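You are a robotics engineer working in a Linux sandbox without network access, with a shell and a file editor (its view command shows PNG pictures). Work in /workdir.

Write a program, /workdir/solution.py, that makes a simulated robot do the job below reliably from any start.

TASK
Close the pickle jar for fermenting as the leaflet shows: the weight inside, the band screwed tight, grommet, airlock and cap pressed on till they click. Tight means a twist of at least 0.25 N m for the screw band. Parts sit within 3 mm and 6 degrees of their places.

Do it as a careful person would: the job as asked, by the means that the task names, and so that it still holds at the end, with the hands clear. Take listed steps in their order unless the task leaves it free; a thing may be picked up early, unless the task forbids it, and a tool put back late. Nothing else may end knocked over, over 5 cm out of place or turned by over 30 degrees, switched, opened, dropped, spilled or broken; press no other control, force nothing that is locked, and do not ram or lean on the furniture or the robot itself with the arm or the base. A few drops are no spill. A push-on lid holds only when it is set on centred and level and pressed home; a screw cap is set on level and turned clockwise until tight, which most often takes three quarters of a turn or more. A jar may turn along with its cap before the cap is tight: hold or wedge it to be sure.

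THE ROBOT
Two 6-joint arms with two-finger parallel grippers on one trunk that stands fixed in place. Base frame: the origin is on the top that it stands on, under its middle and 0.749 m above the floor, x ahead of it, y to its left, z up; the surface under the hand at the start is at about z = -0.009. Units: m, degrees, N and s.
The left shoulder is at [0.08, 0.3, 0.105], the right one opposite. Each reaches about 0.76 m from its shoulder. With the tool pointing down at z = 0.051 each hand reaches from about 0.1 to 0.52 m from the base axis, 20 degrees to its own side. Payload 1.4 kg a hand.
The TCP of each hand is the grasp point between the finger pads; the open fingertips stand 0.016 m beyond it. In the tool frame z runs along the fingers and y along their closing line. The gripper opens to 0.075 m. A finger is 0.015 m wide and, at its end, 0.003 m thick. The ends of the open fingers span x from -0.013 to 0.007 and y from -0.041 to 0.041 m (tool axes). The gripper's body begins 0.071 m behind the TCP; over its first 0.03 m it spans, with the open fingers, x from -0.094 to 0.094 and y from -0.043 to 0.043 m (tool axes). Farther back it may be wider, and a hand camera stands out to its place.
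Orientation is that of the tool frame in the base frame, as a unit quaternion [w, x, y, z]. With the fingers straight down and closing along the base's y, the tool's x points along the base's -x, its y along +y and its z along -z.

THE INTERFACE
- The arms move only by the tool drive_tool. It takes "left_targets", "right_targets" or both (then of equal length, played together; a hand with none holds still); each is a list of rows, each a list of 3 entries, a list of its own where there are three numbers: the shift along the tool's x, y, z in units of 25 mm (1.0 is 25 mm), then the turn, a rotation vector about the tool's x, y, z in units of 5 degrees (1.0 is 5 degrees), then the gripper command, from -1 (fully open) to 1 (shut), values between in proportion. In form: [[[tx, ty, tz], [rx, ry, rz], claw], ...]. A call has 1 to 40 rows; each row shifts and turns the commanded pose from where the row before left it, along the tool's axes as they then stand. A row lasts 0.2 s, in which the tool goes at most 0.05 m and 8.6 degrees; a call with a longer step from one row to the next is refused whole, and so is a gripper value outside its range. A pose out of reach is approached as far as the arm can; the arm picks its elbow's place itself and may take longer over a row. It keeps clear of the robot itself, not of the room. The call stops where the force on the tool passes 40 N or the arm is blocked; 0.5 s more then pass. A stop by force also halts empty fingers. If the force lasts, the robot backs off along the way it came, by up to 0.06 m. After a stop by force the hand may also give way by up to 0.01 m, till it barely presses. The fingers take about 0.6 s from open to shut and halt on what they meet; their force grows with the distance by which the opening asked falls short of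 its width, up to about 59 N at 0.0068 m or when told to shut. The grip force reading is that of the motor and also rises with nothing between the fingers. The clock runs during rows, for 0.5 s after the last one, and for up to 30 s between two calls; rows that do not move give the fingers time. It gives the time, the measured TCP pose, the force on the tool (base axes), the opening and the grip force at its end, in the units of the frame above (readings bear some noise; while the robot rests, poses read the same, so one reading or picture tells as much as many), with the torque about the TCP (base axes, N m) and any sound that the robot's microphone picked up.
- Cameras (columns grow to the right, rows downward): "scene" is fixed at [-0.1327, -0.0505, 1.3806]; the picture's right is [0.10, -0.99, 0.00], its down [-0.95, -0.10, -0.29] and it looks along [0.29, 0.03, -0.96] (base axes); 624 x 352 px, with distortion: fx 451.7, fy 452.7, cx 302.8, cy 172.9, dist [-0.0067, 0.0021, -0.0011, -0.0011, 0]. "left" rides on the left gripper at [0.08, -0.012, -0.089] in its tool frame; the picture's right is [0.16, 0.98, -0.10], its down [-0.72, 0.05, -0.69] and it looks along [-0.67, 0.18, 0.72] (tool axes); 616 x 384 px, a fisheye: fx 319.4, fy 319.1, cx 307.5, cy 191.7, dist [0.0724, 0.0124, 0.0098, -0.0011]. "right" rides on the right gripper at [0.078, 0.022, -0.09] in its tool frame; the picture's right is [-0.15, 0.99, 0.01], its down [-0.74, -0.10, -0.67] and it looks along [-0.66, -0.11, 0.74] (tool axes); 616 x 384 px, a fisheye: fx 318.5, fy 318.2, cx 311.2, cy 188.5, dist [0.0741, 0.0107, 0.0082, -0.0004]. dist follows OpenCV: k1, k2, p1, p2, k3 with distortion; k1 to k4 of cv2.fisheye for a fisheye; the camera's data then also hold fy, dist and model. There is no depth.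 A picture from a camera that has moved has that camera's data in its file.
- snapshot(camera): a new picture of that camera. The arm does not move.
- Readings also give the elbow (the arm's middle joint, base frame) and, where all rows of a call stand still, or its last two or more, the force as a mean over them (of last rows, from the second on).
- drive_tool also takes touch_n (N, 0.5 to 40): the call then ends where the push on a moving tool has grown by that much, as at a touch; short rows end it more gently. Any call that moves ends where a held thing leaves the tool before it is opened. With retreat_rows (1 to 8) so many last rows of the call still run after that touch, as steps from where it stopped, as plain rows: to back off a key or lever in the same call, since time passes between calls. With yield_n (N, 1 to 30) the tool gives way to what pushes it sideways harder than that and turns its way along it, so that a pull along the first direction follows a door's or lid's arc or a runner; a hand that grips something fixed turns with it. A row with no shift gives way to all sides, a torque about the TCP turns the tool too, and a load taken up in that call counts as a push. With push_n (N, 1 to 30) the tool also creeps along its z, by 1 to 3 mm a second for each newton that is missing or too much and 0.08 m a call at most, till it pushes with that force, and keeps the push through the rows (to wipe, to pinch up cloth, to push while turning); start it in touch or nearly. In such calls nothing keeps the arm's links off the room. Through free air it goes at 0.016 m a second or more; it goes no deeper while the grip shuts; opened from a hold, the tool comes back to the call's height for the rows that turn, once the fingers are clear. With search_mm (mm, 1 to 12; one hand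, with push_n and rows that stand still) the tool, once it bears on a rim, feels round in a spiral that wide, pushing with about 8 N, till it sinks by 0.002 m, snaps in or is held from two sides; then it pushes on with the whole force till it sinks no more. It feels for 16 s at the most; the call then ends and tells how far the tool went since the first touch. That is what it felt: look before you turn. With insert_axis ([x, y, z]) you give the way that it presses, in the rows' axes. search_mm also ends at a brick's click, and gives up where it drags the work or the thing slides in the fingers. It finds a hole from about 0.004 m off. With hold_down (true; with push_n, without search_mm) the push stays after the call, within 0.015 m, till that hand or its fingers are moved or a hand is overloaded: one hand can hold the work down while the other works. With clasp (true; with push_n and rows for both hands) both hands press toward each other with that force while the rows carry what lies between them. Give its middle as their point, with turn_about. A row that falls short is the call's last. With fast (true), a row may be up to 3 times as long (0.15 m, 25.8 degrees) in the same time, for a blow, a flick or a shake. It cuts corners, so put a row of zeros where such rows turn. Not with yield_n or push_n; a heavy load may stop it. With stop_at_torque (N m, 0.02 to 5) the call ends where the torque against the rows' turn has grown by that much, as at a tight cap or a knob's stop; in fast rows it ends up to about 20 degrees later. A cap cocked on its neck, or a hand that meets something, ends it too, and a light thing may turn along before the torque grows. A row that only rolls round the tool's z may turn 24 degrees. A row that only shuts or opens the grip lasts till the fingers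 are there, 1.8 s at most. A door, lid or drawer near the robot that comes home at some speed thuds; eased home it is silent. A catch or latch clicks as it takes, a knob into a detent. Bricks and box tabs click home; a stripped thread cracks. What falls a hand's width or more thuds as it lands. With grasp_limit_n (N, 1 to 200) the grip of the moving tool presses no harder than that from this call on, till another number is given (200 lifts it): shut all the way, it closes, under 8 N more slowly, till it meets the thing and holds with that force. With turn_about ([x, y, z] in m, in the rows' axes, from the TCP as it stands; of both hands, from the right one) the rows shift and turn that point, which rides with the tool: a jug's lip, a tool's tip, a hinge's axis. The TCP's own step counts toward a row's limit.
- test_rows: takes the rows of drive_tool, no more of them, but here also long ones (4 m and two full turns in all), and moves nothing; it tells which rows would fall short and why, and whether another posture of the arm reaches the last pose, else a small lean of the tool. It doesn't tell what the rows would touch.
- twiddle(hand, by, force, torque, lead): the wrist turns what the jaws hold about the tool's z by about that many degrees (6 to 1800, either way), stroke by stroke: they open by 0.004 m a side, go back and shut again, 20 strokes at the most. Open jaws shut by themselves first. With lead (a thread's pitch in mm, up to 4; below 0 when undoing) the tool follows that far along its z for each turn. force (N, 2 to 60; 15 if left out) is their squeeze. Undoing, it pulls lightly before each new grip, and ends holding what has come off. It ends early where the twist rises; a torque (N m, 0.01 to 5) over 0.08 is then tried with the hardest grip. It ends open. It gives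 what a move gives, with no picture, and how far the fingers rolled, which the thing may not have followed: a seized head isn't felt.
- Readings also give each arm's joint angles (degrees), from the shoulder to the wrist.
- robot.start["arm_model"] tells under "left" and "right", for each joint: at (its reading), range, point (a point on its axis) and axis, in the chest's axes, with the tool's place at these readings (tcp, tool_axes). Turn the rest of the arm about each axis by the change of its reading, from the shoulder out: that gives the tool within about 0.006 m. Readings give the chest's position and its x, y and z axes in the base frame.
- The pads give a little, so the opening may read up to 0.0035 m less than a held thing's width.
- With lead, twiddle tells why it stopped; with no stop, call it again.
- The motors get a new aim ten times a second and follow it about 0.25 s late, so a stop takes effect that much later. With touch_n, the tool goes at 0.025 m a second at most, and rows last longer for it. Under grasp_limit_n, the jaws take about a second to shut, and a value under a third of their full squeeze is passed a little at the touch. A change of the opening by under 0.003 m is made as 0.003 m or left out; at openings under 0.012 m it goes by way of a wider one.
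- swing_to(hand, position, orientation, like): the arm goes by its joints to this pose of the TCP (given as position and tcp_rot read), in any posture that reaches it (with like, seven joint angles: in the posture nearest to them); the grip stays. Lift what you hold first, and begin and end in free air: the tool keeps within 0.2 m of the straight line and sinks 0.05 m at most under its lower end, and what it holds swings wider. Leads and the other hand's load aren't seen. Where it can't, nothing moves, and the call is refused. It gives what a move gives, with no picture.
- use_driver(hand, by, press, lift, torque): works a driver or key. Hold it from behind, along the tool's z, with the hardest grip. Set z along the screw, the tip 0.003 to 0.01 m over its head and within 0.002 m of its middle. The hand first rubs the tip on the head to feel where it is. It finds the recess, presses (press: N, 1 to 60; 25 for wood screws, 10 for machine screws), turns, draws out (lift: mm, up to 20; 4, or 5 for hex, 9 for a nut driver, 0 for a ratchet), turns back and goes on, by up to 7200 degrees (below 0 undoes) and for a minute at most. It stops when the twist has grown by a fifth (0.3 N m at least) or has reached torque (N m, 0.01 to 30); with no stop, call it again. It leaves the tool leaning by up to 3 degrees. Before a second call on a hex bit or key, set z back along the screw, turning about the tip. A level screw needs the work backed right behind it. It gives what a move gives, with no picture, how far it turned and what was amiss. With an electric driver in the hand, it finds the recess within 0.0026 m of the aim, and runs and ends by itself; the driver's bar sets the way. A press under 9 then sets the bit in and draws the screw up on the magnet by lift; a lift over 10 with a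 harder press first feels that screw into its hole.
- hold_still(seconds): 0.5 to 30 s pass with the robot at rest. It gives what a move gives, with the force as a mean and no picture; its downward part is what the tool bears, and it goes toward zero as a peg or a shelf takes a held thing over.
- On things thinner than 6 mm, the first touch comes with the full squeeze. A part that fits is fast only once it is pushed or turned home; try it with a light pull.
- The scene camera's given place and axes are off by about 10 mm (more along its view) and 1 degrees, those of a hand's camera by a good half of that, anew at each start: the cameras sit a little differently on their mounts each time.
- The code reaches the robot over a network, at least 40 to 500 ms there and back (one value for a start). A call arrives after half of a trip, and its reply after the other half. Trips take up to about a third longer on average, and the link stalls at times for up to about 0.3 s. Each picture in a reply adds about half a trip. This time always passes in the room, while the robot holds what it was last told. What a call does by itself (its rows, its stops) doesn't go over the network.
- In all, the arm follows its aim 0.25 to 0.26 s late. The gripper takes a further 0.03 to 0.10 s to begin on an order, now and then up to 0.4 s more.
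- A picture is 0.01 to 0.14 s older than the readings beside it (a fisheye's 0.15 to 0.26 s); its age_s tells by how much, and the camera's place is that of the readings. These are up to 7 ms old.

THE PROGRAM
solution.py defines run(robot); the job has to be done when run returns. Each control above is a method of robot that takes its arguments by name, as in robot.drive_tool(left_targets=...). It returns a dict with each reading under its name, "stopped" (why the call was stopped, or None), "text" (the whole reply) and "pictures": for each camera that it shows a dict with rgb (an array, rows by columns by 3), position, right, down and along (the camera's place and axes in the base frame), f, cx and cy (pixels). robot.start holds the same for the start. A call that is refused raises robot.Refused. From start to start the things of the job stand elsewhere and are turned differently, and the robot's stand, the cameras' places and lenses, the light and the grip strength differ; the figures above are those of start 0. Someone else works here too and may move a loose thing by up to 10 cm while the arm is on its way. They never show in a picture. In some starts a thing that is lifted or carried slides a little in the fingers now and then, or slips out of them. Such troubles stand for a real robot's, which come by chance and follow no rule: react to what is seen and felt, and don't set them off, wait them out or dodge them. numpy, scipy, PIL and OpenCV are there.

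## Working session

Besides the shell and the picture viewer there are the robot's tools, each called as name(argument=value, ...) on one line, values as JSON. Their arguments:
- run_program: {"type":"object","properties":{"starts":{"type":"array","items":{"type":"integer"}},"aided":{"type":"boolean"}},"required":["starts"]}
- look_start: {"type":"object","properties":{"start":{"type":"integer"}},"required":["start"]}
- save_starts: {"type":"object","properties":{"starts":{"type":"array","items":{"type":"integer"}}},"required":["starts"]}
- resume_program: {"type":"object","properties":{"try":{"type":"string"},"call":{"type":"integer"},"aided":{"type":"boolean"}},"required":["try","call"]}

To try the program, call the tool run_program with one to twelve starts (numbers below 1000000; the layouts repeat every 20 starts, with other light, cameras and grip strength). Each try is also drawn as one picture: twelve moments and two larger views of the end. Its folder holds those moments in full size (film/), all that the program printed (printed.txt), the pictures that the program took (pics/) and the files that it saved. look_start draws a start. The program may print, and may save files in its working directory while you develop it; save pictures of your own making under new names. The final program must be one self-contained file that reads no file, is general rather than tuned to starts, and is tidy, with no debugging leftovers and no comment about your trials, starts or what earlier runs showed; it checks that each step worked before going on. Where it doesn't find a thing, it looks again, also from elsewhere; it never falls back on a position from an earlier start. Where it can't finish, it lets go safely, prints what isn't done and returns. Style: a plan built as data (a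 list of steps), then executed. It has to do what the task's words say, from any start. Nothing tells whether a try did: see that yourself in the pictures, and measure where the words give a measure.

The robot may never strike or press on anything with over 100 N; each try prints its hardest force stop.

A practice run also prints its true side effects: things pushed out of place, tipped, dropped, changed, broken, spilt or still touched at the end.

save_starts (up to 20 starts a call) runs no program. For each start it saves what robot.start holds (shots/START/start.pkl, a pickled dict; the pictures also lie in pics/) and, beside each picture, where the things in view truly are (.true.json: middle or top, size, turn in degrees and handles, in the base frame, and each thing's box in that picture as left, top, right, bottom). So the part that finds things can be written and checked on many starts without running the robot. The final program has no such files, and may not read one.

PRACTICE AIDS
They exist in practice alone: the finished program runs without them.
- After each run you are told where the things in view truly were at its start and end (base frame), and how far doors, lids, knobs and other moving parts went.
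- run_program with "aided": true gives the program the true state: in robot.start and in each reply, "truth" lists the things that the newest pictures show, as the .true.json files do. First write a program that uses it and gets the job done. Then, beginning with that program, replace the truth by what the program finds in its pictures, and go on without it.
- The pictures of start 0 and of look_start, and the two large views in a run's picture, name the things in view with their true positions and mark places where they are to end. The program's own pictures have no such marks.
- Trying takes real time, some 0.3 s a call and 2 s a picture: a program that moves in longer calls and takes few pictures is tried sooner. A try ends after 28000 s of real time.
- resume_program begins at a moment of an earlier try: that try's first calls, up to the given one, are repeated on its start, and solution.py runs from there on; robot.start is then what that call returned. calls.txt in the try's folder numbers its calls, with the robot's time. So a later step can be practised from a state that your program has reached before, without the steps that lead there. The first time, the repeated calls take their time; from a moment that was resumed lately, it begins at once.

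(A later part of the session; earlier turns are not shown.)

```bash
cd /workdir && ls && wc -l src/*.py dev/*.py && cat build.sh && cat src/s1_geom.py
```

```text
build.sh
dev
pics
runs
shots
solution.py
src
start0
v
   161 src/s1_geom.py
   350 src/s2_vision.py
   191 src/s3_calib.py
   212 src/s4_world.py
   178 src/s5_arm.py
   268 src/s6_cell.py
   243 src/s7_job.py
    80 dev/base0.py
     1 dev/cal.py
    36 dev/cam.py
    83 dev/common.py
     9 dev/cr.py
   108 dev/debug.py
    40 dev/e1.py
    39 dev/e2.py
   104 dev/e3.py
    77 dev/e4.py
    95 dev/e5.py
    19 dev/e6.py
    15 dev/e7.py
     9 dev/ed.py
   147 dev/fit0.py
    54 dev/kin.py
     9 dev/lg.py
     3 dev/mkres.py
    11 dev/sheet.py
    34 dev/shp.py
     6 dev/t_aa.py
    12 dev/t_c2.py
    12 dev/t_cal.py
    25 dev/t_cal2.py
    24 dev/t_cam.py
    32 dev/t_col.py
    20 dev/t_det.py
    39 dev/t_err.py
    57 dev/t_err2.py
    19 dev/t_fing.py
    59 dev/t_fing2.py
    71 dev/t_fing3.py
    24 dev/t_fit.py
     8 dev/t_g.py
    23 dev/t_leaf.py
    18 dev/t_link.py
    17 dev/t_mount.py
    33 dev/t_plan.py
    55 dev/t_pose.py
    11 dev/t_reach.py
    26 dev/t_rz.py
    19 dev/t_s.py
    32 dev/t_shape.py
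    20 dev/t_slip.py
    14 dev/t_stiff.py
    20 dev/t_zoom.py
    28 dev/tarm.py
  3300 total
#!/bin/sh
cd /workdir; cat src/s[0-9]_*.py > solution.py; [ "$1" = final ] || cat dev/debug.py $1 >> solution.py; python -c "import ast;ast.parse(open('solution.py').read())"; wc -l solution.py
"""Closes a pickle jar for fermenting with a two-armed robot.

The program surveys the table, calibrates both arms against what their cameras see, and then
works through PLAN. Lengths are metres and angles radians, unless a name or comment says otherwise.
"""
from contextlib import suppress
from copy import copy
from dataclasses import dataclass
from itertools import islice, product

import cv2
import numpy as np
from scipy.optimize import least_squares
from scipy.spatial.distance import cdist
from scipy.spatial.transform import Rotation

MM, DEG = 1e-3, np.pi / 180
AHEAD, LEFT, UP = np.eye(3)
FLAT = AHEAD + LEFT
FULL_OPENING = 0.075


# ---------------------------------------------------------------- geometry

def norm(v):
    return np.linalg.norm(v, axis=-1)


def dot(a, b):
    return (a * b).sum(-1)


def unit(v):
    return v / (norm(v)[..., None] + 1e-12)


def along(amount, direction):
    return np.asarray(amount)[..., None] * direction


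def turn(vector):
    """Rotation matrices for rotation vectors."""
    vector = np.asarray(vector, float)
    return Rotation.from_rotvec(vector.reshape(-1, 3)).as_matrix().reshape(vector.shape + (3,))


def about(axis, angle):
    return turn(along(angle, axis))


def turn_vector(matrix):
    return Rotation.from_matrix(matrix).as_rotvec()


def apply(matrix, v):
    return (matrix @ np.asarray(v)[..., None])[..., 0]


def angle_between(a, b):
    return np.arctan2(norm(np.cross(a, b)), dot(a, b))


def swing(a, b):
    """The shortest rotation that takes direction a to direction b."""
    return about(unit(np.cross(a, b)), angle_between(a, b))


def frame(axis):
    """A rotation whose z is the given axis."""
    x = unit(np.cross(LEFT if abs(axis[1]) < 0.9 else AHEAD, axis))
    return np.array([x, np.cross(axis, x), axis]).T


def squared_up(matrix):
    u, _, vt = np.linalg.svd(matrix)
    return u @ vt


def heading(angle):
    return along(np.cos(angle), AHEAD) + along(np.sin(angle), LEFT)


def bearing(v):
    return np.arctan2(v[..., 1], v[..., 0])


def grid(*axes):
    """All combinations of the given values, one in each row."""
    return np.stack(np.meshgrid(*axes, indexing='ij'), -1).reshape(-1, len(axes)).astype(float)


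def spread(limit, step):
    count = int(limit / step + 0.5)
    return np.arange(-count, count + 1) * step


def box_distance(points, half):
    """Signed distance to a box around the origin."""
    beyond = abs(points) - half
    return norm(np.maximum(beyond, 0)) + np.minimum(beyond.max(-1), 0)


def hand_axes(yaw, pitch, lean=0.0, roll=0.0):
    """Tool axes for fingers that point down, pitched toward the heading yaw and leant sideways."""
    return (about(UP, yaw) @ about(-LEFT, pitch) @ about(AHEAD, lean)
            @ np.diag([-1.0, 1.0, -1.0]) @ about(UP, roll))


class Linkage:
    """Closed-form kinematics of an arm: base yaw, three pitch joints, wrist lean and roll."""

    def __init__(self, model, chest):
        used = [0, 1, 3, 4, 5, 6]
        points, axes = np.array(model['point'])[used] + chest, np.array(model['axis'])[used]
        tcp, tool = np.array(model['tcp']) + chest, squared_up(np.array(model['tool_axes']).T)
        wrist = points[5] + axes[5] * dot(points[4] - points[5], axes[5])
        self.base = points[0] * FLAT
        plane = np.array([unit((wrist - self.base) * FLAT), UP]).T
        chain = (np.vstack([points[1:4], wrist]) - self.base) @ plane
        self.shoulder, self.lengths = chain[0], norm(np.diff(chain, axis=0))
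        self.wrist = (wrist - tcp) @ tool
        q = self.joints(tcp, tool)
        inward = -heading(q[0] + np.pi / 2)
        own_axes = np.array([UP, inward, inward, inward, np.cross(inward, tool[:, 2]), tool[:, 2]])
        travel = np.radians(np.array(model['range']) - np.array(model['at'])[:, None])[used]
        self.limits = np.sort(q[:, None] + np.sign(dot(own_axes, axes))[:, None] * travel) + [DEG, -DEG]

    def joints(self, position, axes):
        """Joint angles for tool poses; a pose out of reach gives an elbow beyond its limit."""
        upper, fore, link = self.lengths
        wrist = position + axes @ self.wrist - self.base
        yaw = bearing(wrist)
        local = about(UP, -yaw) @ axes
        pitch = np.arctan2(local[..., 0, 2], -local[..., 2, 2])
        out = norm(wrist * FLAT) - link * np.sin(pitch) - self.shoulder[0]
        up = wrist[..., 2] + link * np.cos(pitch) - self.shoulder[1]
        stretch = (out ** 2 + up ** 2 - upper ** 2 - fore ** 2) / (2 * upper * fore)
        elbow = np.where(stretch < 0.97, -np.arccos(np.clip(stretch, -1, 1)), np.pi)
        shoulder = np.arctan2(up, out) - np.arctan2(fore * np.sin(elbow), upper + fore * np.cos(elbow))
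        return np.stack([yaw, shoulder, elbow, pitch - shoulder - elbow,
                         np.arcsin(np.clip(local[..., 1, 2], -1, 1)),
                         np.arctan2(local[..., 1, 0], local[..., 1, 1])], -1)

    def skeleton(self, q):
        """Places of shoulder, elbow, wrist pitch joint and wrist centre."""
        out = heading(q[..., 0])
        slopes = np.cumsum(q[..., 1:4], -1) - [0, 0, np.pi / 2]
        points = [self.base + self.shoulder[0] * out + self.shoulder[1] * UP]
        for i, length in enumerate(self.lengths):
            points.append(points[-1] + length * (along(np.cos(slopes[..., i]), out)
                                                 + along(np.sin(slopes[..., i]), UP)))
        return points

    def pose(self, q):
        axes = hand_axes(q[..., 0], q[..., 1:4].sum(-1), q[..., 4], q[..., 5])
        return self.skeleton(q)[-1] - axes @ self.wrist, axes

    def slack(self, q):
        """How far the nearest joint is from its limit."""
        return np.minimum(q - self.limits[:, 0], self.limits[:, 1] - q).min(-1)
```

```bash
cd /workdir && cat src/s2_vision.py
```

```text
# ---------------------------------------------------------------- pictures

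def blurred(image, sigma):
    return cv2.GaussianBlur(np.asarray(image, np.float32), (0, 0), sigma)


def sample(image, pixels, mode=cv2.INTER_LINEAR):
    """Values of an image at fractional pixels, zero outside it."""
    flat = np.asarray(pixels, np.float32).reshape(-1, 2)
    padded = np.vstack([flat, np.zeros((256 - len(flat) % 256, 2), np.float32)]).reshape(-1, 256, 2)
    values = cv2.remap(image, padded, None, mode).reshape((-1,) + image.shape[2:])
    return values[:len(flat)].reshape(np.shape(pixels)[:-1] + image.shape[2:])


def grain_of(image):
    """Edge direction as a doubled angle, near unit length on edges of any contrast."""
    smooth = blurred(image, 0.55)
    gx = cv2.Sobel(smooth, cv2.CV_32F, 1, 0, scale=1 / 8)
    gy = cv2.Sobel(smooth, cv2.CV_32F, 0, 1, scale=1 / 8)
    energy = dot(gx, gx) + dot(gy, gy)
    level = cv2.dilate(energy, np.ones((3, 3))) + 4 * np.median(energy) + 2
    return np.dstack([dot(gx, gx) - dot(gy, gy), 2 * dot(gx, gy)]) / level[..., None]


class View:
    """A picture with its lens and the best known pose of its camera."""

    def __init__(self, picture, source=None):
        self.image = blurred(picture['rgb'], 0.6)
        self.given = Pose(np.array(picture['position'], float),
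                          squared_up(np.array([picture['right'], picture['down'], picture['along']]).T))
        self.source, self.arms = source, []
        self.place()
        self.focus = np.array([picture['f'], picture.get('fy', picture['f'])])
        self.centre = np.array([picture['cx'], picture['cy']])
        self.bend = np.array(picture.get('dist', np.zeros(5)), float)
        self.fisheye = picture.get('model') == 'fisheye'
        self.clear = np.zeros(self.image.shape[:2], np.float32)
        self.clear[3:-3, 3:-3] = 1
        red, green, blue = levels = np.moveaxis(np.log(blurred(self.image, 0.6) + 8), -1, 0)
        self.tones = np.dstack([red - green, blue - green, levels.max(0)])
        self.warmth = blurred(red - blue, 1.0)
        self.grain = grain_of(self.image)
        self.soft_grain = blurred(self.grain, 1.5)

    def place(self):
        camera = self.source.camera(self.given) if self.source else self.given
        self.eye, self.axes = camera.place, camera.axes

    def project(self, points):
        x, y, z = np.moveaxis((points - self.eye) @ self.axes, -1, 0)
        k = self.bend
        if self.fisheye:
            radius = np.hypot(x, y) + 1e-12
            angle = np.arctan2(radius, z)
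            s = np.minimum(angle ** 2, 2.5)
            scale = angle * (1 + s * (k[0] + s * (k[1] + s * (k[2] + s * k[3])))) / radius
            return np.stack([x * scale, y * scale], -1) * self.focus + self.centre
        x, y = np.clip([x, y] / np.maximum(z, MM), -2, 2)
        s = x * x + y * y
        scale = 1 + s * (k[0] + s * (k[1] + s * k[4])) + 2 * k[2] * y + 2 * k[3] * x
        return np.stack([x * scale + k[3] * s, y * scale + k[2] * s], -1) * self.focus + self.centre

    def pixel_size(self, point):
        return norm(point - self.eye) / self.focus[0]

    def sees(self, points):
        return sample(self.clear, self.project(points))

    def without(self, *bodies):
        """This view with what convex bodies take up of it masked; each body is given by its corners."""
        view = copy(self)
        view.clear = self.clear.copy()
        share = np.linspace(0, 1, 7)[:, None, None, None]
        for corners in bodies:
            points = (corners[:, None] * share + corners * (1 - share)).reshape(-1, 3)
            points = points[unit(points - self.eye) @ self.axes[:, 2] > 0.2]
            if len(points):
                hull = cv2.convexHull(self.project(points).round().astype(np.int32))
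                cv2.fillConvexPoly(view.clear, hull, 0)
                cv2.polylines(view.clear, [hull], True, 0, 4)
        return view

    def likeness(self, pixels, colour):
        """How well the picture at these pixels lies within a range of colours, from 0 to 1."""
        tones = sample(self.tones, pixels) - self.source.cast
        low, high = np.array(colour).T
        return np.clip(0.5 + np.minimum(tones - low, high - tones) / [0.05, 0.08, 0.15], 0, 1).prod(-1)

    def trace(self, points, tangents):
        """Pixels and picture normals of edge points."""
        pixels = self.project(points)
        return pixels, unit(self.project(points + 1e-4 * tangents) - pixels)[..., ::-1] * [-1, 1]

    def agreement(self, pixels, normals, soft=False):
        """How well the picture's edges agree with the given ones, from -1 to 1 for each point."""
        x, y = np.moveaxis(normals, -1, 0)
        grain = sample(self.soft_grain if soft else self.grain, pixels)
        return (grain[..., 0] * (x * x - y * y) + grain[..., 1] * 2 * x * y) * sample(self.clear, pixels)

    def nearest_edges(self, pixels, normals, reach):
        """Offsets along the normals to the likeliest edges within reach pixels, and their weights."""
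        steps = np.arange(-reach - 1.5, reach + 1.6, 0.5)
        lines = pixels[:, None] + steps[:, None] * normals[:, None]
        sideways = along([-1.5, 0, 1.5], np.ones(2))[:, None, None] * normals[:, None, ::-1] * [-1, 1]
        profile = sample(self.image, lines + sideways, cv2.INTER_CUBIC).mean(0)
        slope, steps = norm(profile[:, 2:] - profile[:, :-2]), steps[2:-2]
        middle = slope[:, 1:-1]
        peaks = (middle >= slope[:, :-2]) & (middle > slope[:, 2:]) & (sample(self.clear, lines[:, 2:-2]) > 0.9)
        merit = peaks * middle / (middle + 10) * np.exp(-(steps / reach) ** 2)
        rows, best = np.arange(len(pixels)), merit.argmax(1)
        before, top, after = (slope[rows, best + i] for i in range(3))
        offsets = steps[best] + 0.25 * np.clip((before - after) / np.minimum(before - 2 * top + after, -1e-6), -1, 1)
        return offsets, (merit[rows, best] > 0) * top ** 2 / (top ** 2 + 25)


# ---------------------------------------------------------------- fitting shapes to pictures

@dataclass
class Pose:
    """Where a body is, how sure that is, and how well the pictures bear it out."""
    place: np.ndarray
    axes: np.ndarray
    support: float = 0.0
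    doubt: np.ndarray = None

    @property
    def axis(self):
        return self.axes[..., 2]

    def at(self, height):
        return self.place + along(height, self.axis)

    def to_world(self, points):
        return self.place + points @ self.axes.T

    def to_own(self, points):
        return (points - self.place) @ self.axes

    def carrying(self, other):
        return Pose(self.to_world(other.place), self.axes @ other.axes, other.support)

    def seen_from(self, other):
        return Pose(other.to_own(self.place), other.axes.T @ self.axes, self.support)

    def shifted(self, shift):
        return Pose(self.place + shift, self.axes, self.support)

    def turned(self, rotation, centre):
        return Pose(centre + apply(rotation, self.place - centre), rotation @ self.axes, self.support)

    def __getitem__(self, index):
        """One or several out of an array of poses."""
        return Pose(self.place[index], self.axes[index])


class Wire:
    """A rigid set of straight edges."""

    def __init__(self, segments, gap):
        points, tangents = [], []
        for a, b in np.asarray(segments):
            share = np.linspace(0, 1, int(norm(b - a) / gap) + 2)[1:-1, None]
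            points.append(a + share * (b - a))
            tangents.append(unit(b - a) + 0 * share)
        self.points, self.tangents = np.vstack(points), np.vstack(tangents)

    def edges(self, view, pose):
        return pose.to_world(self.points), self.tangents @ pose.axes.T


class Turned:
    """A body of revolution. Its sections, rims and walls are made of (radius, height) pairs."""

    def __init__(self, sections, rims, walls):
        self.sections, self.rims, self.walls = sections, rims, walls
        corners = np.vstack([*sections, rims, *walls])
        self.radius, self.height = corners.max(0)
        self.middle = (corners[:, 1].min() + self.height) / 2
        self.solid = np.zeros((2000, 450), np.uint8)
        for section in sections:
            cv2.fillPoly(self.solid, [np.round(section * 1e4 + [0, 10]).astype(np.int32)], 1)
        self.solid = cv2.erode(self.solid, np.ones((5, 5), np.uint8))
        outer = corners[cv2.convexHull(np.vstack([corners, corners * [-1, 1]]).astype(np.float32),
                                       returnPoints=False).ravel() % len(corners)]
        self.hull = np.vstack([radius * heading(np.arange(16) * np.pi / 8) + height * UP
                               for radius, height in np.unique(outer, axis=0)])
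        inner = np.argwhere(self.solid)
        heights, radii = (inner[np.linspace(0, len(inner) - 1, 60).astype(int)] - [10, 0]).T * 1e-4
        self.core = along(radii, heading(np.arange(60) * 2.4)) + along(heights, UP)

    @classmethod
    def from_millimetres(cls, section, rims, walls):
        return cls([np.array(section) * MM], np.array(rims) * MM, np.reshape(walls, (-1, 2, 2)) * MM)

    @classmethod
    def stacked(cls, layers):
        """One body from (shape, height of its foot) pairs."""
        return cls([section + [0, foot] for shape, foot in layers for section in shape.sections],
                   np.vstack([shape.rims + [0, foot] for shape, foot in layers]),
                   np.vstack([shape.walls + [0, foot] for shape, foot in layers]))

    def distance(self, points):
        """Signed distance to the cylinders that enclose the body's pieces."""
        across = np.stack([norm(points[..., :2]), points[..., 2]], -1)
        bounds = [(piece[:, 1].min(), *piece.max(0)) for piece in [*self.sections, *self.walls]]
        return np.min([box_distance(across - [0, (low + high) / 2], [radius, (high - low) / 2])
                       for low, radius, high in bounds], 0)

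    def hidden(self, points, eye):
        way = points[:, None] + unit(eye - points)[:, None] * np.arange(0.5, 70, 0.8)[:, None] * MM
        rows = np.clip(way[..., 2] * 1e4 + 10.5, 0, 1999).astype(int)
        columns = np.minimum(np.hypot(way[..., 0], way[..., 1]) * 1e4 + 0.5, 449).astype(int)
        return self.solid[rows, columns].any(1)

    def edges(self, view, pose):
        """Points and tangents, a few pixels apart, on the rims and outlines that the view can see."""
        eye = pose.to_own(view.eye)
        step = 3 * view.pixel_size(pose.at(self.height))
        points, tangents = [], []
        for radius, height in self.rims:
            angles = np.linspace(0, 2 * np.pi, int(np.clip(2 * np.pi * radius / step, 8, 150)), endpoint=False)
            points.append(radius * heading(angles) + height * UP)
            tangents.append(heading(angles + np.pi / 2))
        for (r0, z0), (r1, z1) in self.walls:
            grazing = (r0 + (r1 - r0) * (eye[2] - z0) / (z1 - z0)) / (norm(eye * FLAT) + 1e-9)
            count = max(1, int(np.hypot(r1 - r0, z1 - z0) / step))
            share = (np.arange(count) + 0.5)[:, None] / count
            for side in (1, -1) if abs(grazing) < 1 else ():
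                out = heading(bearing(eye) + side * np.arccos(grazing))
                run = (r1 - r0) * out + (z1 - z0) * UP
                points.append(r0 * out + z0 * UP + share * run)
                tangents.append(unit(run) + 0 * share)
        points, tangents = np.vstack(points), np.vstack(tangents)
        shown = ~self.hidden(points, eye)
        return pose.to_world(points[shown]), tangents[shown] @ pose.axes.T


def support(views, shape, pose):
    """The share of a shape's unhidden edges that the pictures show, less what one direction alone adds."""
    found, shown, directions = [], [], []
    for view in views:
        pixels, normals = view.trace(*shape.edges(view, pose))
        found.append(view.agreement(pixels, normals))
        shown.append(sample(view.clear, pixels))
        directions.append(np.exp(2j * bearing(normals)))
    total = 1 + sum(max(mask.sum(), 0.3 * len(mask)) for mask in shown)
    share = sum(map(np.sum, found)) / total
    return share - sum(abs((f - share * s) @ d) for f, s, d in zip(found, shown, directions)) / total


def fit(views, shape, guess, shift=0.01, tilt=4 * DEG, reaches=(4, 3, 2, 2, 2), pivot=0.0):
    """Pulls a shape onto the edges in the pictures.

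    It may stray from the guess by about shift and tilt (one number, or one for each of its own
    axes), turning about the point at height pivot on its axis.
    """
    own = np.kron(np.eye(2), guess.axes)
    prior = own @ np.diag(np.r_[np.ones(3) * shift, np.ones(3) * tilt] ** -2.0) @ own.T
    pose = guess
    for reach in reaches:
        centre = pose.at(pivot)
        stiffness = prior.copy()
        pull = prior @ np.r_[guess.at(pivot) - centre, turn_vector(guess.axes @ pose.axes.T)]
        for view in views:
            points, tangents = shape.edges(view, pose)
            pixels, normals = view.trace(points, tangents)
            offsets, weights = view.nearest_edges(pixels, normals, reach)
            weights = weights / (1 + (offsets / (0.3 * reach)) ** 2)
            slide = dot(view.project(points + 1e-5 * np.eye(3)[:, None]) - pixels, normals).T / 1e-5
            rates = np.hstack([slide, np.cross(points - centre, slide)])
            stiffness += rates.T @ (rates * weights[:, None])
            pull += rates.T @ (weights * offsets)
        step = np.linalg.solve(stiffness, pull)
        axes = turn(step[3:]) @ pose.axes
        pose = Pose(centre + step[:3] - pivot * axes[:, 2], axes)
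    return Pose(pose.place, pose.axes, support(views, shape, pose), np.linalg.inv(stiffness))


def best_shifts(views, shape, pose, shifts, count=3):
    """The few distinct shifts of a pose at which its edges agree best with the pictures."""
    scores, total, marks = np.zeros(len(shifts)), 1, []
    for view in views:
        points, tangents = (values[::2] for values in shape.edges(view, pose))
        normals = view.trace(points, tangents)[1]
        scores += view.agreement(view.project(points + shifts[:, None]), normals, soft=True).sum(1)
        total += len(points)
        marks.append(view.project(points.mean(0) + shifts))
    marks, found = np.hstack(marks), []
    while len(found) < count and scores.max() > -np.inf:
        best = scores.argmax()
        found.append(Pose(pose.place + shifts[best], pose.axes, scores[best] / total))
        scores[norm(marks - marks[best]) < 4] = -np.inf
    return found


def best_of(poses):
    return max(poses, key=lambda pose: pose.support)


def scatter(direction, lengthwise, across=0.0):
    """The covariance of an error that has one size along a direction and another across it."""
    return across ** 2 * np.eye(3) + (lengthwise ** 2 - across ** 2) * np.outer(direction, direction)


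def sight(view, shape, guesses, reach, tilt, pivot):
    """The best fit of a shape in one view, within reach of the guesses, of which the first is the likeliest."""
    centre = guesses[0].at(pivot)
    steps, ray = spread(reach, 1.5 * view.pixel_size(centre)), unit(centre - view.eye)
    shifts = grid(steps, steps, [0]) @ frame(ray).T
    starts = [start for guess in guesses for start in best_shifts([view], shape, guess, shifts, 2)]
    first, *others = (fit([view], shape, start, 3 * MM, tilt, (3, 2, 2, 2), pivot)
                      for start in guesses[:1] + sorted(starts, key=lambda pose: -pose.support)[:3])
    seen = first if first.support > 0.9 * best_of(others).support else best_of(others)
    seen.doubt[:3, :3] += scatter(ray, 0.25 * MM * norm(centre - view.eye) / shape.radius) + scatter(UP, MM, 0.1 * MM)
    return seen


def blend(estimates):
    """The likeliest vector, given (vector, covariance) pairs."""
    weights = [np.linalg.inv(covariance) for _, covariance in estimates]
    return np.linalg.solve(sum(weights), sum(weight @ vector for weight, (vector, _) in zip(weights, estimates)))


# A finger in the tool's axes, in millimetres, with y counted outward from its pad.
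FINGER_OUTLINE = np.array([(-49.0, 2.17, -32.0), (-7.36, -0.09, 15.26), (5.84, 0.59, 17.3),
                           (5.4, 3.17, 14.9), (5.62, 7.64, -11.28), (5.73, 22.98, -48.3)]) * MM
FINGER_SECTIONS = np.array([[(x, y, z) for x in (front, back) for y in (0, thick)] for z, front, back, thick in (
    (16, -7.5, 6, 3), (-11, -31, 7, 7.7), (-49, -64, 9, 24), (-66, -70, 13, 28))]) * MM


def on_finger(points, side, opening):
    return points * [1, side, 1] + side * opening / 2 * LEFT


def camera_mount(view, tool, opening):
    """Where a hand's camera truly sits in the tool's axes, from the outline of the fingers in a view."""
    outlines = [on_finger(FINGER_OUTLINE, side, opening)[::-side] for side in (1, -1)]
    fingers = Wire([pair for line in outlines for pair in zip(line, line[1:])], 3 * MM)
    points, tangents = fingers.edges(view, tool)
    normals = view.trace(points, tangents)[1]
    shade = np.log(blurred(view.image.max(2), 1.2) + 10)
    shifts = grid(spread(13, 0.8), spread(13, 0.8), spread(20, 2.5)) @ view.axes.T * MM
    pixels = view.project(points + shifts[:, None])
    contrast = np.tanh(3 * (sample(shade, pixels + 2.5 * normals) - sample(shade, pixels - 2.5 * normals)))
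    scores = (contrast + view.agreement(pixels, normals, soft=True)).mean(1)
    seen = fit([view], fingers, Pose(tool.place + shifts[scores.argmax()], tool.axes), 4 * MM, 0.6 * DEG)
    return Pose(view.eye, view.axes, seen.support).seen_from(seen)
```

```bash
cd /workdir && cat src/s3_calib.py src/s4_world.py
```

```text
# ---------------------------------------------------------------- calibration

BOARD_SIZE = np.array([0.480, 0.280, 0.015])
WORK_AREA = np.array([[-0.16, -0.56], [0.72, 0.56]])
CUBE = grid([-1, 1], [-1, 1], [-1, 1])
PALM = grid([-0.090, 0.020], [-0.094, 0.094], [-0.100, -0.066])


class Chart:
    """A regular grid over the table top; its maps are indexed by x, then y."""

    def __init__(self, cell, area=WORK_AREA):
        self.cell = cell
        xs, ys = (np.arange(low, high, cell) for low, high in area.T)
        self.points = grid(xs, ys, [0]).reshape(len(xs), len(ys), 3).astype(np.float32)

    def offsets(self, reach):
        steps = spread(reach, self.cell)
        return grid(steps, steps, [0]).reshape(len(steps), len(steps), 3)

    def peaks(self, scores, count, apart):
        scores, points = scores.ravel().copy(), self.points.reshape(-1, 3)
        for _ in range(count):
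            best = scores.argmax()
            yield points[best].astype(float), float(scores[best])
            scores[norm(points - points[best]) < apart] = -np.inf


def filtered(values, kernel):
    return cv2.filter2D(values.astype(np.float32), -1, kernel.astype(np.float32), borderType=cv2.BORDER_CONSTANT)


class FixedCamera:
    """The scene camera, with the errors of its given place and axes."""
    SPREAD = np.repeat([12 * MM, DEG], 3)

    def __init__(self):
        self.errors, self.cast = np.zeros(6), np.zeros(3)

    def camera(self, given):
        return Pose(given.place + self.errors[:3], turn(self.errors[3:]) @ given.axes)


class ArmModel:
    """Links an arm's readings to its true pose.

    The errors are six joint offsets, a tilt and a shift of the base, and a turn of the hand's camera.
    """
    SPREAD = np.r_[np.radians([0.4, 1.0, 0.5, 2.5, 1.8, 1.8, 0.3, 1.3]), 9 * MM, 3 * MM, 3 * MM, [0.4 * DEG] * 3]

    def __init__(self, linkage, tool, view, opening):
        self.linkage = linkage
        self.tool_from_camera = tool.seen_from(view.given)
        self.mount = camera_mount(view, tool, opening)
        self.errors, self.cast = np.zeros(len(self.SPREAD)), np.zeros(3)

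    @property
    def stand(self):
        tilt = turn(np.r_[self.errors[6:8], 0])
        return Pose(self.linkage.base - tilt @ self.linkage.base + self.errors[8:11], tilt)

    def pose(self, joints):
        """The true tool pose for joint angles as they are read."""
        return self.stand.carrying(Pose(*self.linkage.pose(joints + self.errors[:6])))

    def joints(self, pose):
        """The joint angles that are read at a true tool pose."""
        local = pose.seen_from(self.stand)
        return self.linkage.joints(local.place, local.axes) - self.errors[:6]

    def true(self, reading):
        return self.pose(self.linkage.joints(reading.place, reading.axes))

    def reading(self, pose):
        return Pose(*self.linkage.pose(self.joints(pose)))

    def camera_on(self, tool):
        return tool.carrying(Pose(np.zeros(3), turn(self.errors[11:]))).carrying(self.mount)

    def camera(self, given):
        return self.camera_on(self.true(given.carrying(self.tool_from_camera)))

    def skeleton(self, joints):
        return self.stand.to_world(np.stack(self.linkage.skeleton(joints + self.errors[:6]), -2))

    def bodies(self, joints, opening):
        """The corners of convex pieces that cover the arm."""
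        tool, chain = self.pose(joints), np.vstack([self.linkage.base, self.skeleton(joints)])
        links = [np.vstack([a + 0.04 * CUBE, b + 0.04 * CUBE]) for a, b in zip(chain, chain[1:])]
        stalk = np.vstack([chain[-1] + 0.01 * CUBE, tool.to_world(self.mount.place + 0.02 * CUBE)])
        return links + [stalk] + hand_bodies(tool, opening)

    def view(self, picture, opening):
        """A hand camera's picture, placed, with the hand itself masked."""
        view = View(picture, self)
        return view.without(*hand_bodies(self.true(view.given.carrying(self.tool_from_camera)), opening))


def hand_bodies(tool, opening):
    """The corners of the convex pieces that a gripper is made of."""
    pieces = [on_finger(np.vstack(pair), side, opening)
              for side in (1, -1) for pair in zip(FINGER_SECTIONS, FINGER_SECTIONS[1:])]
    return [tool.to_world(corners) for corners in [PALM] + pieces]


def spot_board(views):
    """A rough pose of the board: the rectangle of its size that is warmer in colour than what is round it."""
    chart, warmth, found = Chart(5 * MM), 0, []
    for view in views:
        seen, shown = sample(view.warmth, view.project(chart.points)), view.sees(chart.points)
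        warmth += shown * np.clip(seen - blurred(seen * shown, 8) / (blurred(shown, 8) + 1e-6), -0.1, 0.1)
    for axes in about(UP, np.arange(-180, 0, 2) * DEG):
        inside = -box_distance((chart.offsets(0.32) @ axes)[..., :2], BOARD_SIZE[:2] / 2)
        kernel = np.sign(inside) * (abs(inside) < 0.035)
        scores = filtered(warmth, kernel / np.where(kernel > 0, (kernel > 0).sum(), (kernel < 0).sum()))
        found += [Pose(place, axes, score) for place, score in chart.peaks(scores, 1, 0)]
    return best_of(found)


def board_outline(view, board):
    """The four sides of the board's silhouette, in the board's axes."""
    eye, half = board.to_own(view.eye), BOARD_SIZE / 2
    sides = []
    for out in heading(np.arange(4) * np.pi / 2):
        run = np.cross(UP, out)
        middle = out * half - (BOARD_SIZE[2] - 2 * MM) * (dot(eye - out * half, out) > 0) * UP
        sides.append([middle - run * (half - 0.015), middle + run * (half - 0.015)])
    return np.array(sides)


def board_sightings(view, board, reach):
    """Where a view shows the board's outline: points of the board, their pixels, normals and weights."""
    outline = Wire(board_outline(view, board), 8 * MM)
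    pixels, normals = view.trace(*outline.edges(view, board))
    if reach > 4:
        steps = np.arange(-reach, reach + 1.0)
        lines = pixels[:, None] + steps[:, None] * normals[:, None]
        inner, outer = lines - 3 * normals[:, None], lines + 3 * normals[:, None]
        drop = np.tanh(6 * (sample(view.warmth, inner) - sample(view.warmth, outer)))
        merit = drop * sample(view.clear, inner) * sample(view.clear, outer) * np.exp(-0.3 * (steps / reach) ** 2)
        offsets, weights = steps[merit.argmax(1)], merit.max(1) > 0.4
    else:
        offsets, weights = view.nearest_edges(pixels, normals, reach)
    return outline.points, pixels + along(offsets, normals), normals * weights[:, None]


def calibrate(views, board):
    """Adjusts the errors of arms and cameras till all views agree on the level board, and returns its pose."""
    sources = list(dict.fromkeys(view.source for view in views))
    cuts = np.cumsum([len(source.SPREAD) for source in sources])

    def adopt(state):
        *errors, shift = np.split(state, cuts)
        for source, values in zip(sources, errors):
            source.errors = values * source.SPREAD
        for view in views:
            view.place()
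        return Pose(board.place + shift[:3] * [0.05, 0.05, 0.02], about(UP, shift[3] * 4 * DEG) @ board.axes)

    def misfit(state, sightings, tolerance):
        pose = adopt(state)
        misses = np.concatenate([dot(view.project(pose.to_world(points)) - pixels, normals)
                                 for view, (points, pixels, normals) in zip(views, sightings)]) / tolerance
        return np.r_[state, 0.5 * np.sign(misses) * np.sqrt(np.log1p(misses ** 2))]

    state = np.zeros(cuts[-1] + 4)
    for reach in (60, 40, 20, 10, 5, 3, 2):
        pose = adopt(state)
        sightings = [board_sightings(view, pose, reach) for view in views]
        state = least_squares(misfit, state, args=(sightings, 0.4 * reach), method='lm', ftol=1e-3).x
    return adopt(state)


def anchor(view, board):
    """Takes up the play that calibration leaves, by nudging one view's camera on to the board's outline."""
    camera = Pose(view.eye, view.axes)
    outline = Wire(camera.to_own(board.to_world(board_outline(view, board))), 8 * MM)
    camera = camera.carrying(camera.seen_from(fit([view], outline, camera, MM, 0.3 * DEG, (6, 4, 3, 2))))
    view.eye, view.axes = camera.place, camera.axes


def balance_colours(views, board):
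    """Takes the tone midway between board and table as each camera's neutral."""
    spots = grid(spread(0.30, 0.01), spread(0.19, 0.01), [0])
    beyond = box_distance(spots[:, :2], BOARD_SIZE[:2] / 2)
    patches = [board.to_world(spots[beyond < -0.01]), board.to_world(spots[beyond > 0.015] - BOARD_SIZE * UP)]
    for source in {view.source for view in views}:
        tones = [np.vstack([sample(view.tones, view.project(patch[view.sees(patch) > 0.9]))
                            for view in views if view.source is source]) for patch in patches]
        source.cast = np.mean([np.median(tone, 0) for tone in tones if len(tone)], 0)

# ---------------------------------------------------------------- the things of the job

@dataclass(frozen=True)
class Grip:
    """How a part is held. tip is the fingertips' height over its foot, offset their distance from its axis."""
    tip: float
    width: float
    opening: float
    force: float
    offset: float = 0.0

    @property
    def play(self):
        """How far the part is likely to tilt across and about the fingers' closing line, and about its axis."""
        return np.array([3 if self.offset else 0.4, 0.7, 0.1]) * DEG


@dataclass(eq=False)
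class Part:
    """A part: colour is its range of redness, blueness and lightness; it can lie at the inclinations rests."""
    name: str
    shape: Turned
    colour: list
    rests: tuple
    grip: Grip
    seat: float = 0.0
    proof: float = 0.3


JAR = Part('jar', Turned.from_millimetres(
    [(0, 0), (39, 0), (39, 80), (22, 98), (0, 98)], [(22.5, 98), (42.2, 80), (42, 0)],
    [(27.2, 106, 27.2, 124), (42, 8, 42.3, 80), (39, 80, 22.5, 98), (42.2, 80, 26, 104), (39.1, 8, 39.1, 80)]),
    [(-0.15, 0.12), (-0.9, -0.24), (-0.9, 0.4)], (0,), Grip(0.108, 0.054, 0.075, 200), proof=0.13)
WEIGHT = Part('glass weight', Turned.from_millimetres(
    [(0, 0), (21.3, 0), (21.3, 10), (7, 10), (7, 23), (0, 23)], [(21.3, 10), (21.1, 0.4), (6.9, 23.2), (7, 10.5)],
    [(21.4, 0, 21.4, 10), (7, 10, 7, 23)]),
    [(-0.32, -0.09), (-0.2, 0.06), (-0.6, 0.4)], (0, 138), Grip(0.014, 0.014, 0.034, 30), seat=0.098, proof=0.14)
RING = Part('sealing ring', Turned.from_millimetres(
    [(20.1, 0), (23, 0), (23, 5), (27.1, 5), (27.1, 8), (20.1, 8)],
    [(27.1, 8), (20.1, 8), (27.1, 5), (20.1, 0), (23, 0)], [(27.1, 5, 27.1, 8)]),
    [(0.25, 1.3), (-0.9, 0.4), (-0.7, 0.7)], (0, 180), Grip(0.0035, 0.007, 0.024, 20, 0.0236), seat=0.119)
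LID = Part('vented lid', Turned.from_millimetres(
    [(6.9, 6), (16.5, 6), (16.5, 0), (19.2, 0), (19.2, 6), (27.1, 6), (27.1, 9), (6.9, 9)],
    [(27.1, 9), (6.9, 9), (27.1, 6), (6.9, 6), (19.2, 0)], [(27.1, 6, 27.1, 9)]),
    [(-0.18, 0.08), (-0.12, 0.28), (0.0, 1.2)], (0, 180), Grip(0.005, 0.054, 0.074, 25), seat=0.121)
BAND = Part('screw band', Turned.from_millimetres(
    [(28, 0), (30.7, 0), (30.4, 20), (22.1, 20), (22.1, 17.5), (28, 17.5)],
    [(30.3, 20), (22.1, 20), (22.1, 17.5), (30.7, 0), (28, 0)], [(30.8, 0, 30.8, 20)]),
    [(0.05, 0.45), (-1.5, -0.3), (-0.9, 0.7)], (0, 90, 180), Grip(0.008, 0.061, 0.075, 200), seat=0.112)
GROMMET = Part('grommet', Turned.from_millimetres(
    [(4.5, 0), (6.4, 0), (6.4, 6), (11, 6), (11, 14), (4.5, 14)], [(11, 14), (11, 6.3), (6.4, 0), (4.5, 14), (4.5, 0)],
    [(11, 6, 11, 14), (6.4, 0, 6.4, 6)]),
    [(-0.2, 0.2), (-0.25, 0.3), (-3.0, -0.6)], (0, 52, 90, 180), Grip(0.008, 0.022, 0.042, 12), seat=0.124, proof=0.22)
AIRLOCK = Part('airlock', Turned.from_millimetres(
    [(0, 13.5), (15, 13.5), (15, 58), (0, 58)], [(16, 59), (13, 58.6), (16, 13.3), (4.2, 0)],
    [(16, 13, 16, 59), (4.2, 0, 4.2, 13)]),
    [(-0.11, 0.05), (-0.06, 0.2), (-0.55, 0.3)], (0, 90, 180), Grip(0.032, 0.032, 0.054, 40), seat=0.125, proof=0.14)
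FLOAT = Part('airlock float', Turned.from_millimetres(
    [(0, 28), (8.5, 28), (8.5, 0), (10.4, 0), (10.4, 30), (0, 30)], [(10.4, 30), (10.3, 0), (8.5, 0)],
    [(10.3, 0, 10.4, 30)]),
    [(-1.5, -0.18), (0.26, 1.2), (-0.8, 0.6)], (0, 90, 180), Grip(0.022, 0.021, 0.042, 15), seat=0.149, proof=0.2)
CAP = Part('airlock cap', Turned.from_millimetres(
    [(0, 8), (16.5, 8), (16.5, 0), (19.3, 0), (19.3, 12), (0, 12)], [(19.3, 12), (19.1, 0), (16.5, 0)],
    [(19.2, 0, 19.3, 12)]),
    [(0.22, 2.5), (-0.8, 1.2), (-0.8, 0.7)], (0, 90, 180), Grip(0.004, 0.039, 0.060, 30), seat=0.175)
PARTS = [JAR, BAND, LID, RING, CAP, FLOAT, WEIGHT, GROMMET, AIRLOCK]

SOCKET, SOCKET_SIZE = np.array([0.12, 0.05, 0.0]), np.array([0.016, 0.016, 0.017])
LEAFLET_FACE = np.array([(-0.21, 0, 0.004), (0.21, 0, 0.004), (0.21, 0.149, 0.267), (-0.21, 0.149, 0.267)])
LEAFLET_BOX, LEAFLET_NORMAL = np.array([0.21, 0.097, 0.267]), np.array([0, -0.866, 0.5])
# The robot's fixed pieces as boxes (middle, half size): the arms' foot plates, the mast's foot and its pole.
FIXTURES = np.array([[(0.06, 0.3, 0), (0.045, 0.115, 0.025)], [(0.06, -0.3, 0), (0.045, 0.115, 0.025)],
                     [(0, 0, 0), (0.058, 0.035, 0.06)], [(0, 0, 0), (0.035, 0.058, 0.06)],
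                     [(0, 0, 0), (0.046, 0.046, 0.1)], [(-0.05, 0, 0.35), (0.075, 0.03, 0.25)]])


def spot_leaflet(views, board):
    """The pose of the leaflet, which stands on the table behind the board."""
    face = Wire(list(zip(LEAFLET_FACE, np.roll(LEAFLET_FACE, 1, 0))), 0.02)
    places = board.to_world(grid(spread(0.45, 0.008), np.arange(0.12, 0.35, 0.008), [0])) * FLAT
    views = [copy(view) for view in views]
    for view in views:
        width = 0.006 / view.pixel_size(view.eye * FLAT)
        view.soft_grain = blurred(view.grain, width) - blurred(view.grain, 3 * width)
    found = [pose for axes in about(UP, spread(14, 2) * DEG) @ board.axes
             for pose in best_shifts(views, face, Pose((board.place - BOARD_SIZE) * UP, axes), places, 2)]
    return best_of(fit(views, face, pose, [0.02, 0.02, MM], [1e-3, 1e-3, 3 * DEG], (8, 5, 3, 2))
                   for pose in sorted(found, key=lambda pose: -pose.support)[:8])


class World:
    """What is known of the table: board, leaflet, where the parts are and which of them are on the jar."""

    def __init__(self, views):
        self.board = calibrate(views, spot_board(views))
        for view in views:
            anchor(view, self.board)
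        balance_colours(views, self.board)
        self.table = self.board.place[2] - BOARD_SIZE[2]
        self.leaflet = spot_leaflet(views, self.board)
        self.poses, self.fitted = {}, []

    def note(self, part, pose, strictness=1.0):
        """Keeps a pose of a part if the pictures bear it out, and tells whether they do."""
        if pose.support > strictness * part.proof:
            self.poses[part] = pose
        return self.poses.get(part) is pose

    def beyond_board(self, points):
        return box_distance(self.board.to_own(points)[..., :2], BOARD_SIZE[:2] / 2)

    def ground(self, points):
        return self.table + BOARD_SIZE[2] * (self.beyond_board(points) < 0)

    def shape(self, part):
        """The shape of a part; the jar's includes what has been fitted to it."""
        if part is JAR and self.fitted:
            return Turned.stacked([(each.shape, each.seat) for each in [JAR] + self.fitted])
        return part.shape

    def seat_shape(self):
        """What shows best where the next part has to go: the parts that close the jar, or else the jar."""
        if len(self.fitted) > 1:
            return Turned.stacked([(part.shape, part.seat) for part in self.fitted[1:]])
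        return Turned(self.shape(JAR).sections, JAR.shape.rims, JAR.shape.walls)

    def room(self, points, radii, ignore=(), graze=0.0):
        """The least gap between sets of spheres and the things on the table. They may graze the ground that deep."""
        on_board, on_leaflet = self.board.to_own(points), self.leaflet.to_own(points)
        ground = np.minimum(points[..., 2] - self.table, box_distance(on_board + BOARD_SIZE * UP / 2, BOARD_SIZE / 2))
        leaflet = np.maximum(box_distance(on_leaflet - LEAFLET_BOX * LEFT, LEAFLET_BOX), on_leaflet @ LEAFLET_NORMAL)
        gaps = [leaflet - 8 * MM, box_distance(on_board - SOCKET, SOCKET_SIZE)]
        gaps += [box_distance(points - middle, half) for middle, half in FIXTURES]
        gaps += [self.shape(part).distance(pose.to_own(points)) for part, pose in self.poses.items()
                 if part not in ignore]
        return np.minimum(np.min(gaps, 0) - radii, 3 * (ground - radii + graze) if graze else ground - radii).min(-1)

    def resting(self, shape, spot, axis):
        """The pose of a shape that is lowered on to the ground with its middle over a spot."""
        pose = Pose(spot - shape.middle * axis, frame(axis))
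        hull = pose.to_world(shape.hull)
        hull = np.vstack([hull, (hull + np.roll(hull, 4, 0)) / 2, (hull + np.roll(hull, 6, 0)) / 2])
        return Pose(pose.place + (self.ground(hull) - hull[:, 2]).max() * UP, pose.axes)

    def ways_to_rest(self, part, spot):
        """Poses in which a part could lie at a spot, the upright one first."""
        if part is AIRLOCK and norm(self.board.to_own(spot)[:2] - SOCKET[:2]) < 0.015:
            return [Pose(self.board.to_world(SOCKET) + 4 * MM * UP, np.eye(3))]
        axes = np.vstack([np.cos(slope) * UP + np.sin(slope) * heading(np.arange(0, 360, 15 if rest % 180 else 360) * DEG)
                          for rest, slope in zip(part.rests, np.radians(part.rests))])
        if abs(self.beyond_board(spot)) < part.shape.radius + 5 * MM:
            out = unit(self.beyond_board(spot + MM * np.eye(3)) - self.beyond_board(spot))
            tipped = about(np.cross(UP, out), np.arange(8, 60, 8) * DEG)
            axes = np.vstack([axes] + [tipped @ axis for axis in axes if abs(axis[2]) > 0.99])
        return [self.resting(part.shape, spot, axis) for axis in axes]

    def likely_spots(self, views, part):
        """Places where the views show a patch of a part's colour and size, or its top rim."""
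        chart, shape = Chart(2 * MM), part.shape
        offsets = chart.offsets(shape.radius + 0.014)
        reach, (rim_radius, rim_height) = norm(offsets), shape.rims[0]
        inside = (reach < shape.radius) & (reach > shape.sections[0][:, 0].min() - 3 * MM)
        outside = (reach > shape.radius + 4 * MM) & (reach < shape.radius + 0.014)
        rim = abs(reach - rim_radius) < 2 * MM
        points = chart.points + along(blurred(self.ground(chart.points), 3) + rim_height, UP)
        colour = grain = weight = 0
        for view in views:
            pixels = view.project(points)
            shown = sample(view.clear, pixels) * np.minimum(1, MM / view.pixel_size(points))
            colour += shown * view.likeness(pixels, part.colour)
            grain += along(shown, grain_of(sample(view.image, pixels)))
            weight += shown
        colour, grain = colour / (weight + 0.3), along(1 / (weight + 0.3), grain)
        patch = filtered(colour, inside / inside.sum())
        circle = sum(filtered(grain[..., i], rim * wave(2 * bearing(offsets))) for i, wave in enumerate((np.cos, np.sin)))
        spots = [self.board.to_world(SOCKET) * FLAT] if part is AIRLOCK else []
        for scores in (circle * patch, patch - filtered(colour, outside / outside.sum())):
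            spots += [spot for spot, _ in chart.peaks(scores, 2, 2 * shape.radius)
                      if all(norm(spot - other) > 6 * MM for other in spots)]
        return spots

    def match(self, views, part, guesses, reach, benefit=0.0):
        """The best fit of a part near any of the guesses, of which the first is the likeliest.

        Its support counts both edges and colour; benefit is the share of it that a wrong colour leaves.
        """
        shape, middle = self.shape(part), guesses[0].at(part.shape.middle)
        views = [view for view in views if view.sees(guesses[0].to_world(shape.core)).mean() > 0.4]
        views = sorted(views, key=lambda view: view.pixel_size(middle))[:5]
        if not views:
            return Pose(guesses[0].place, guesses[0].axes)
        steps = spread(reach, max(reach / 9, 2 * views[0].pixel_size(middle)))
        shifts = grid(steps, steps, [-3 * MM, 0, 3 * MM])
        first, *others = (best_shifts(views, shape, guess, shifts, 1)[0] for guess in guesses)
        found = [fit(views, shape, start, [2 * MM, 2 * MM, MM], 3 * DEG, (3, 2, 2), shape.middle)
                 for start in [first] + sorted(others, key=lambda pose: -pose.support)[:4]]
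        for pose in found:
            core = [view.project(pose.to_world(part.shape.core)) for view in views]
            shown = np.array([sample(view.clear, pixels) for view, pixels in zip(views, core)])
            alike = np.array([view.likeness(pixels, part.colour) for view, pixels in zip(views, core)])
            pose.support *= min(1, benefit + 1.5 * (shown * alike).sum() / (shown.sum() + 1)) * (1 if pose is found[0] else 0.8 + 0.12 * pose.axis[2])
        return best_of(found)

    def search(self, views, part):
        """The best match of a part anywhere on the table that other things do not hide."""
        others = [pose.to_world(self.shape(other).hull) for other, pose in self.poses.items() if other is not part]
        views = [view.without(*others) for view in views]
        fixed = [self.leaflet.to_world(LEAFLET_FACE)] + [middle + half * CUBE for middle, half in FIXTURES]
        open_views = [view.without(*fixed, *view.arms) for view in views]
        return best_of(self.match(views, part, self.ways_to_rest(part, spot), 0.012)
                       for spot in self.likely_spots(open_views, part))
```

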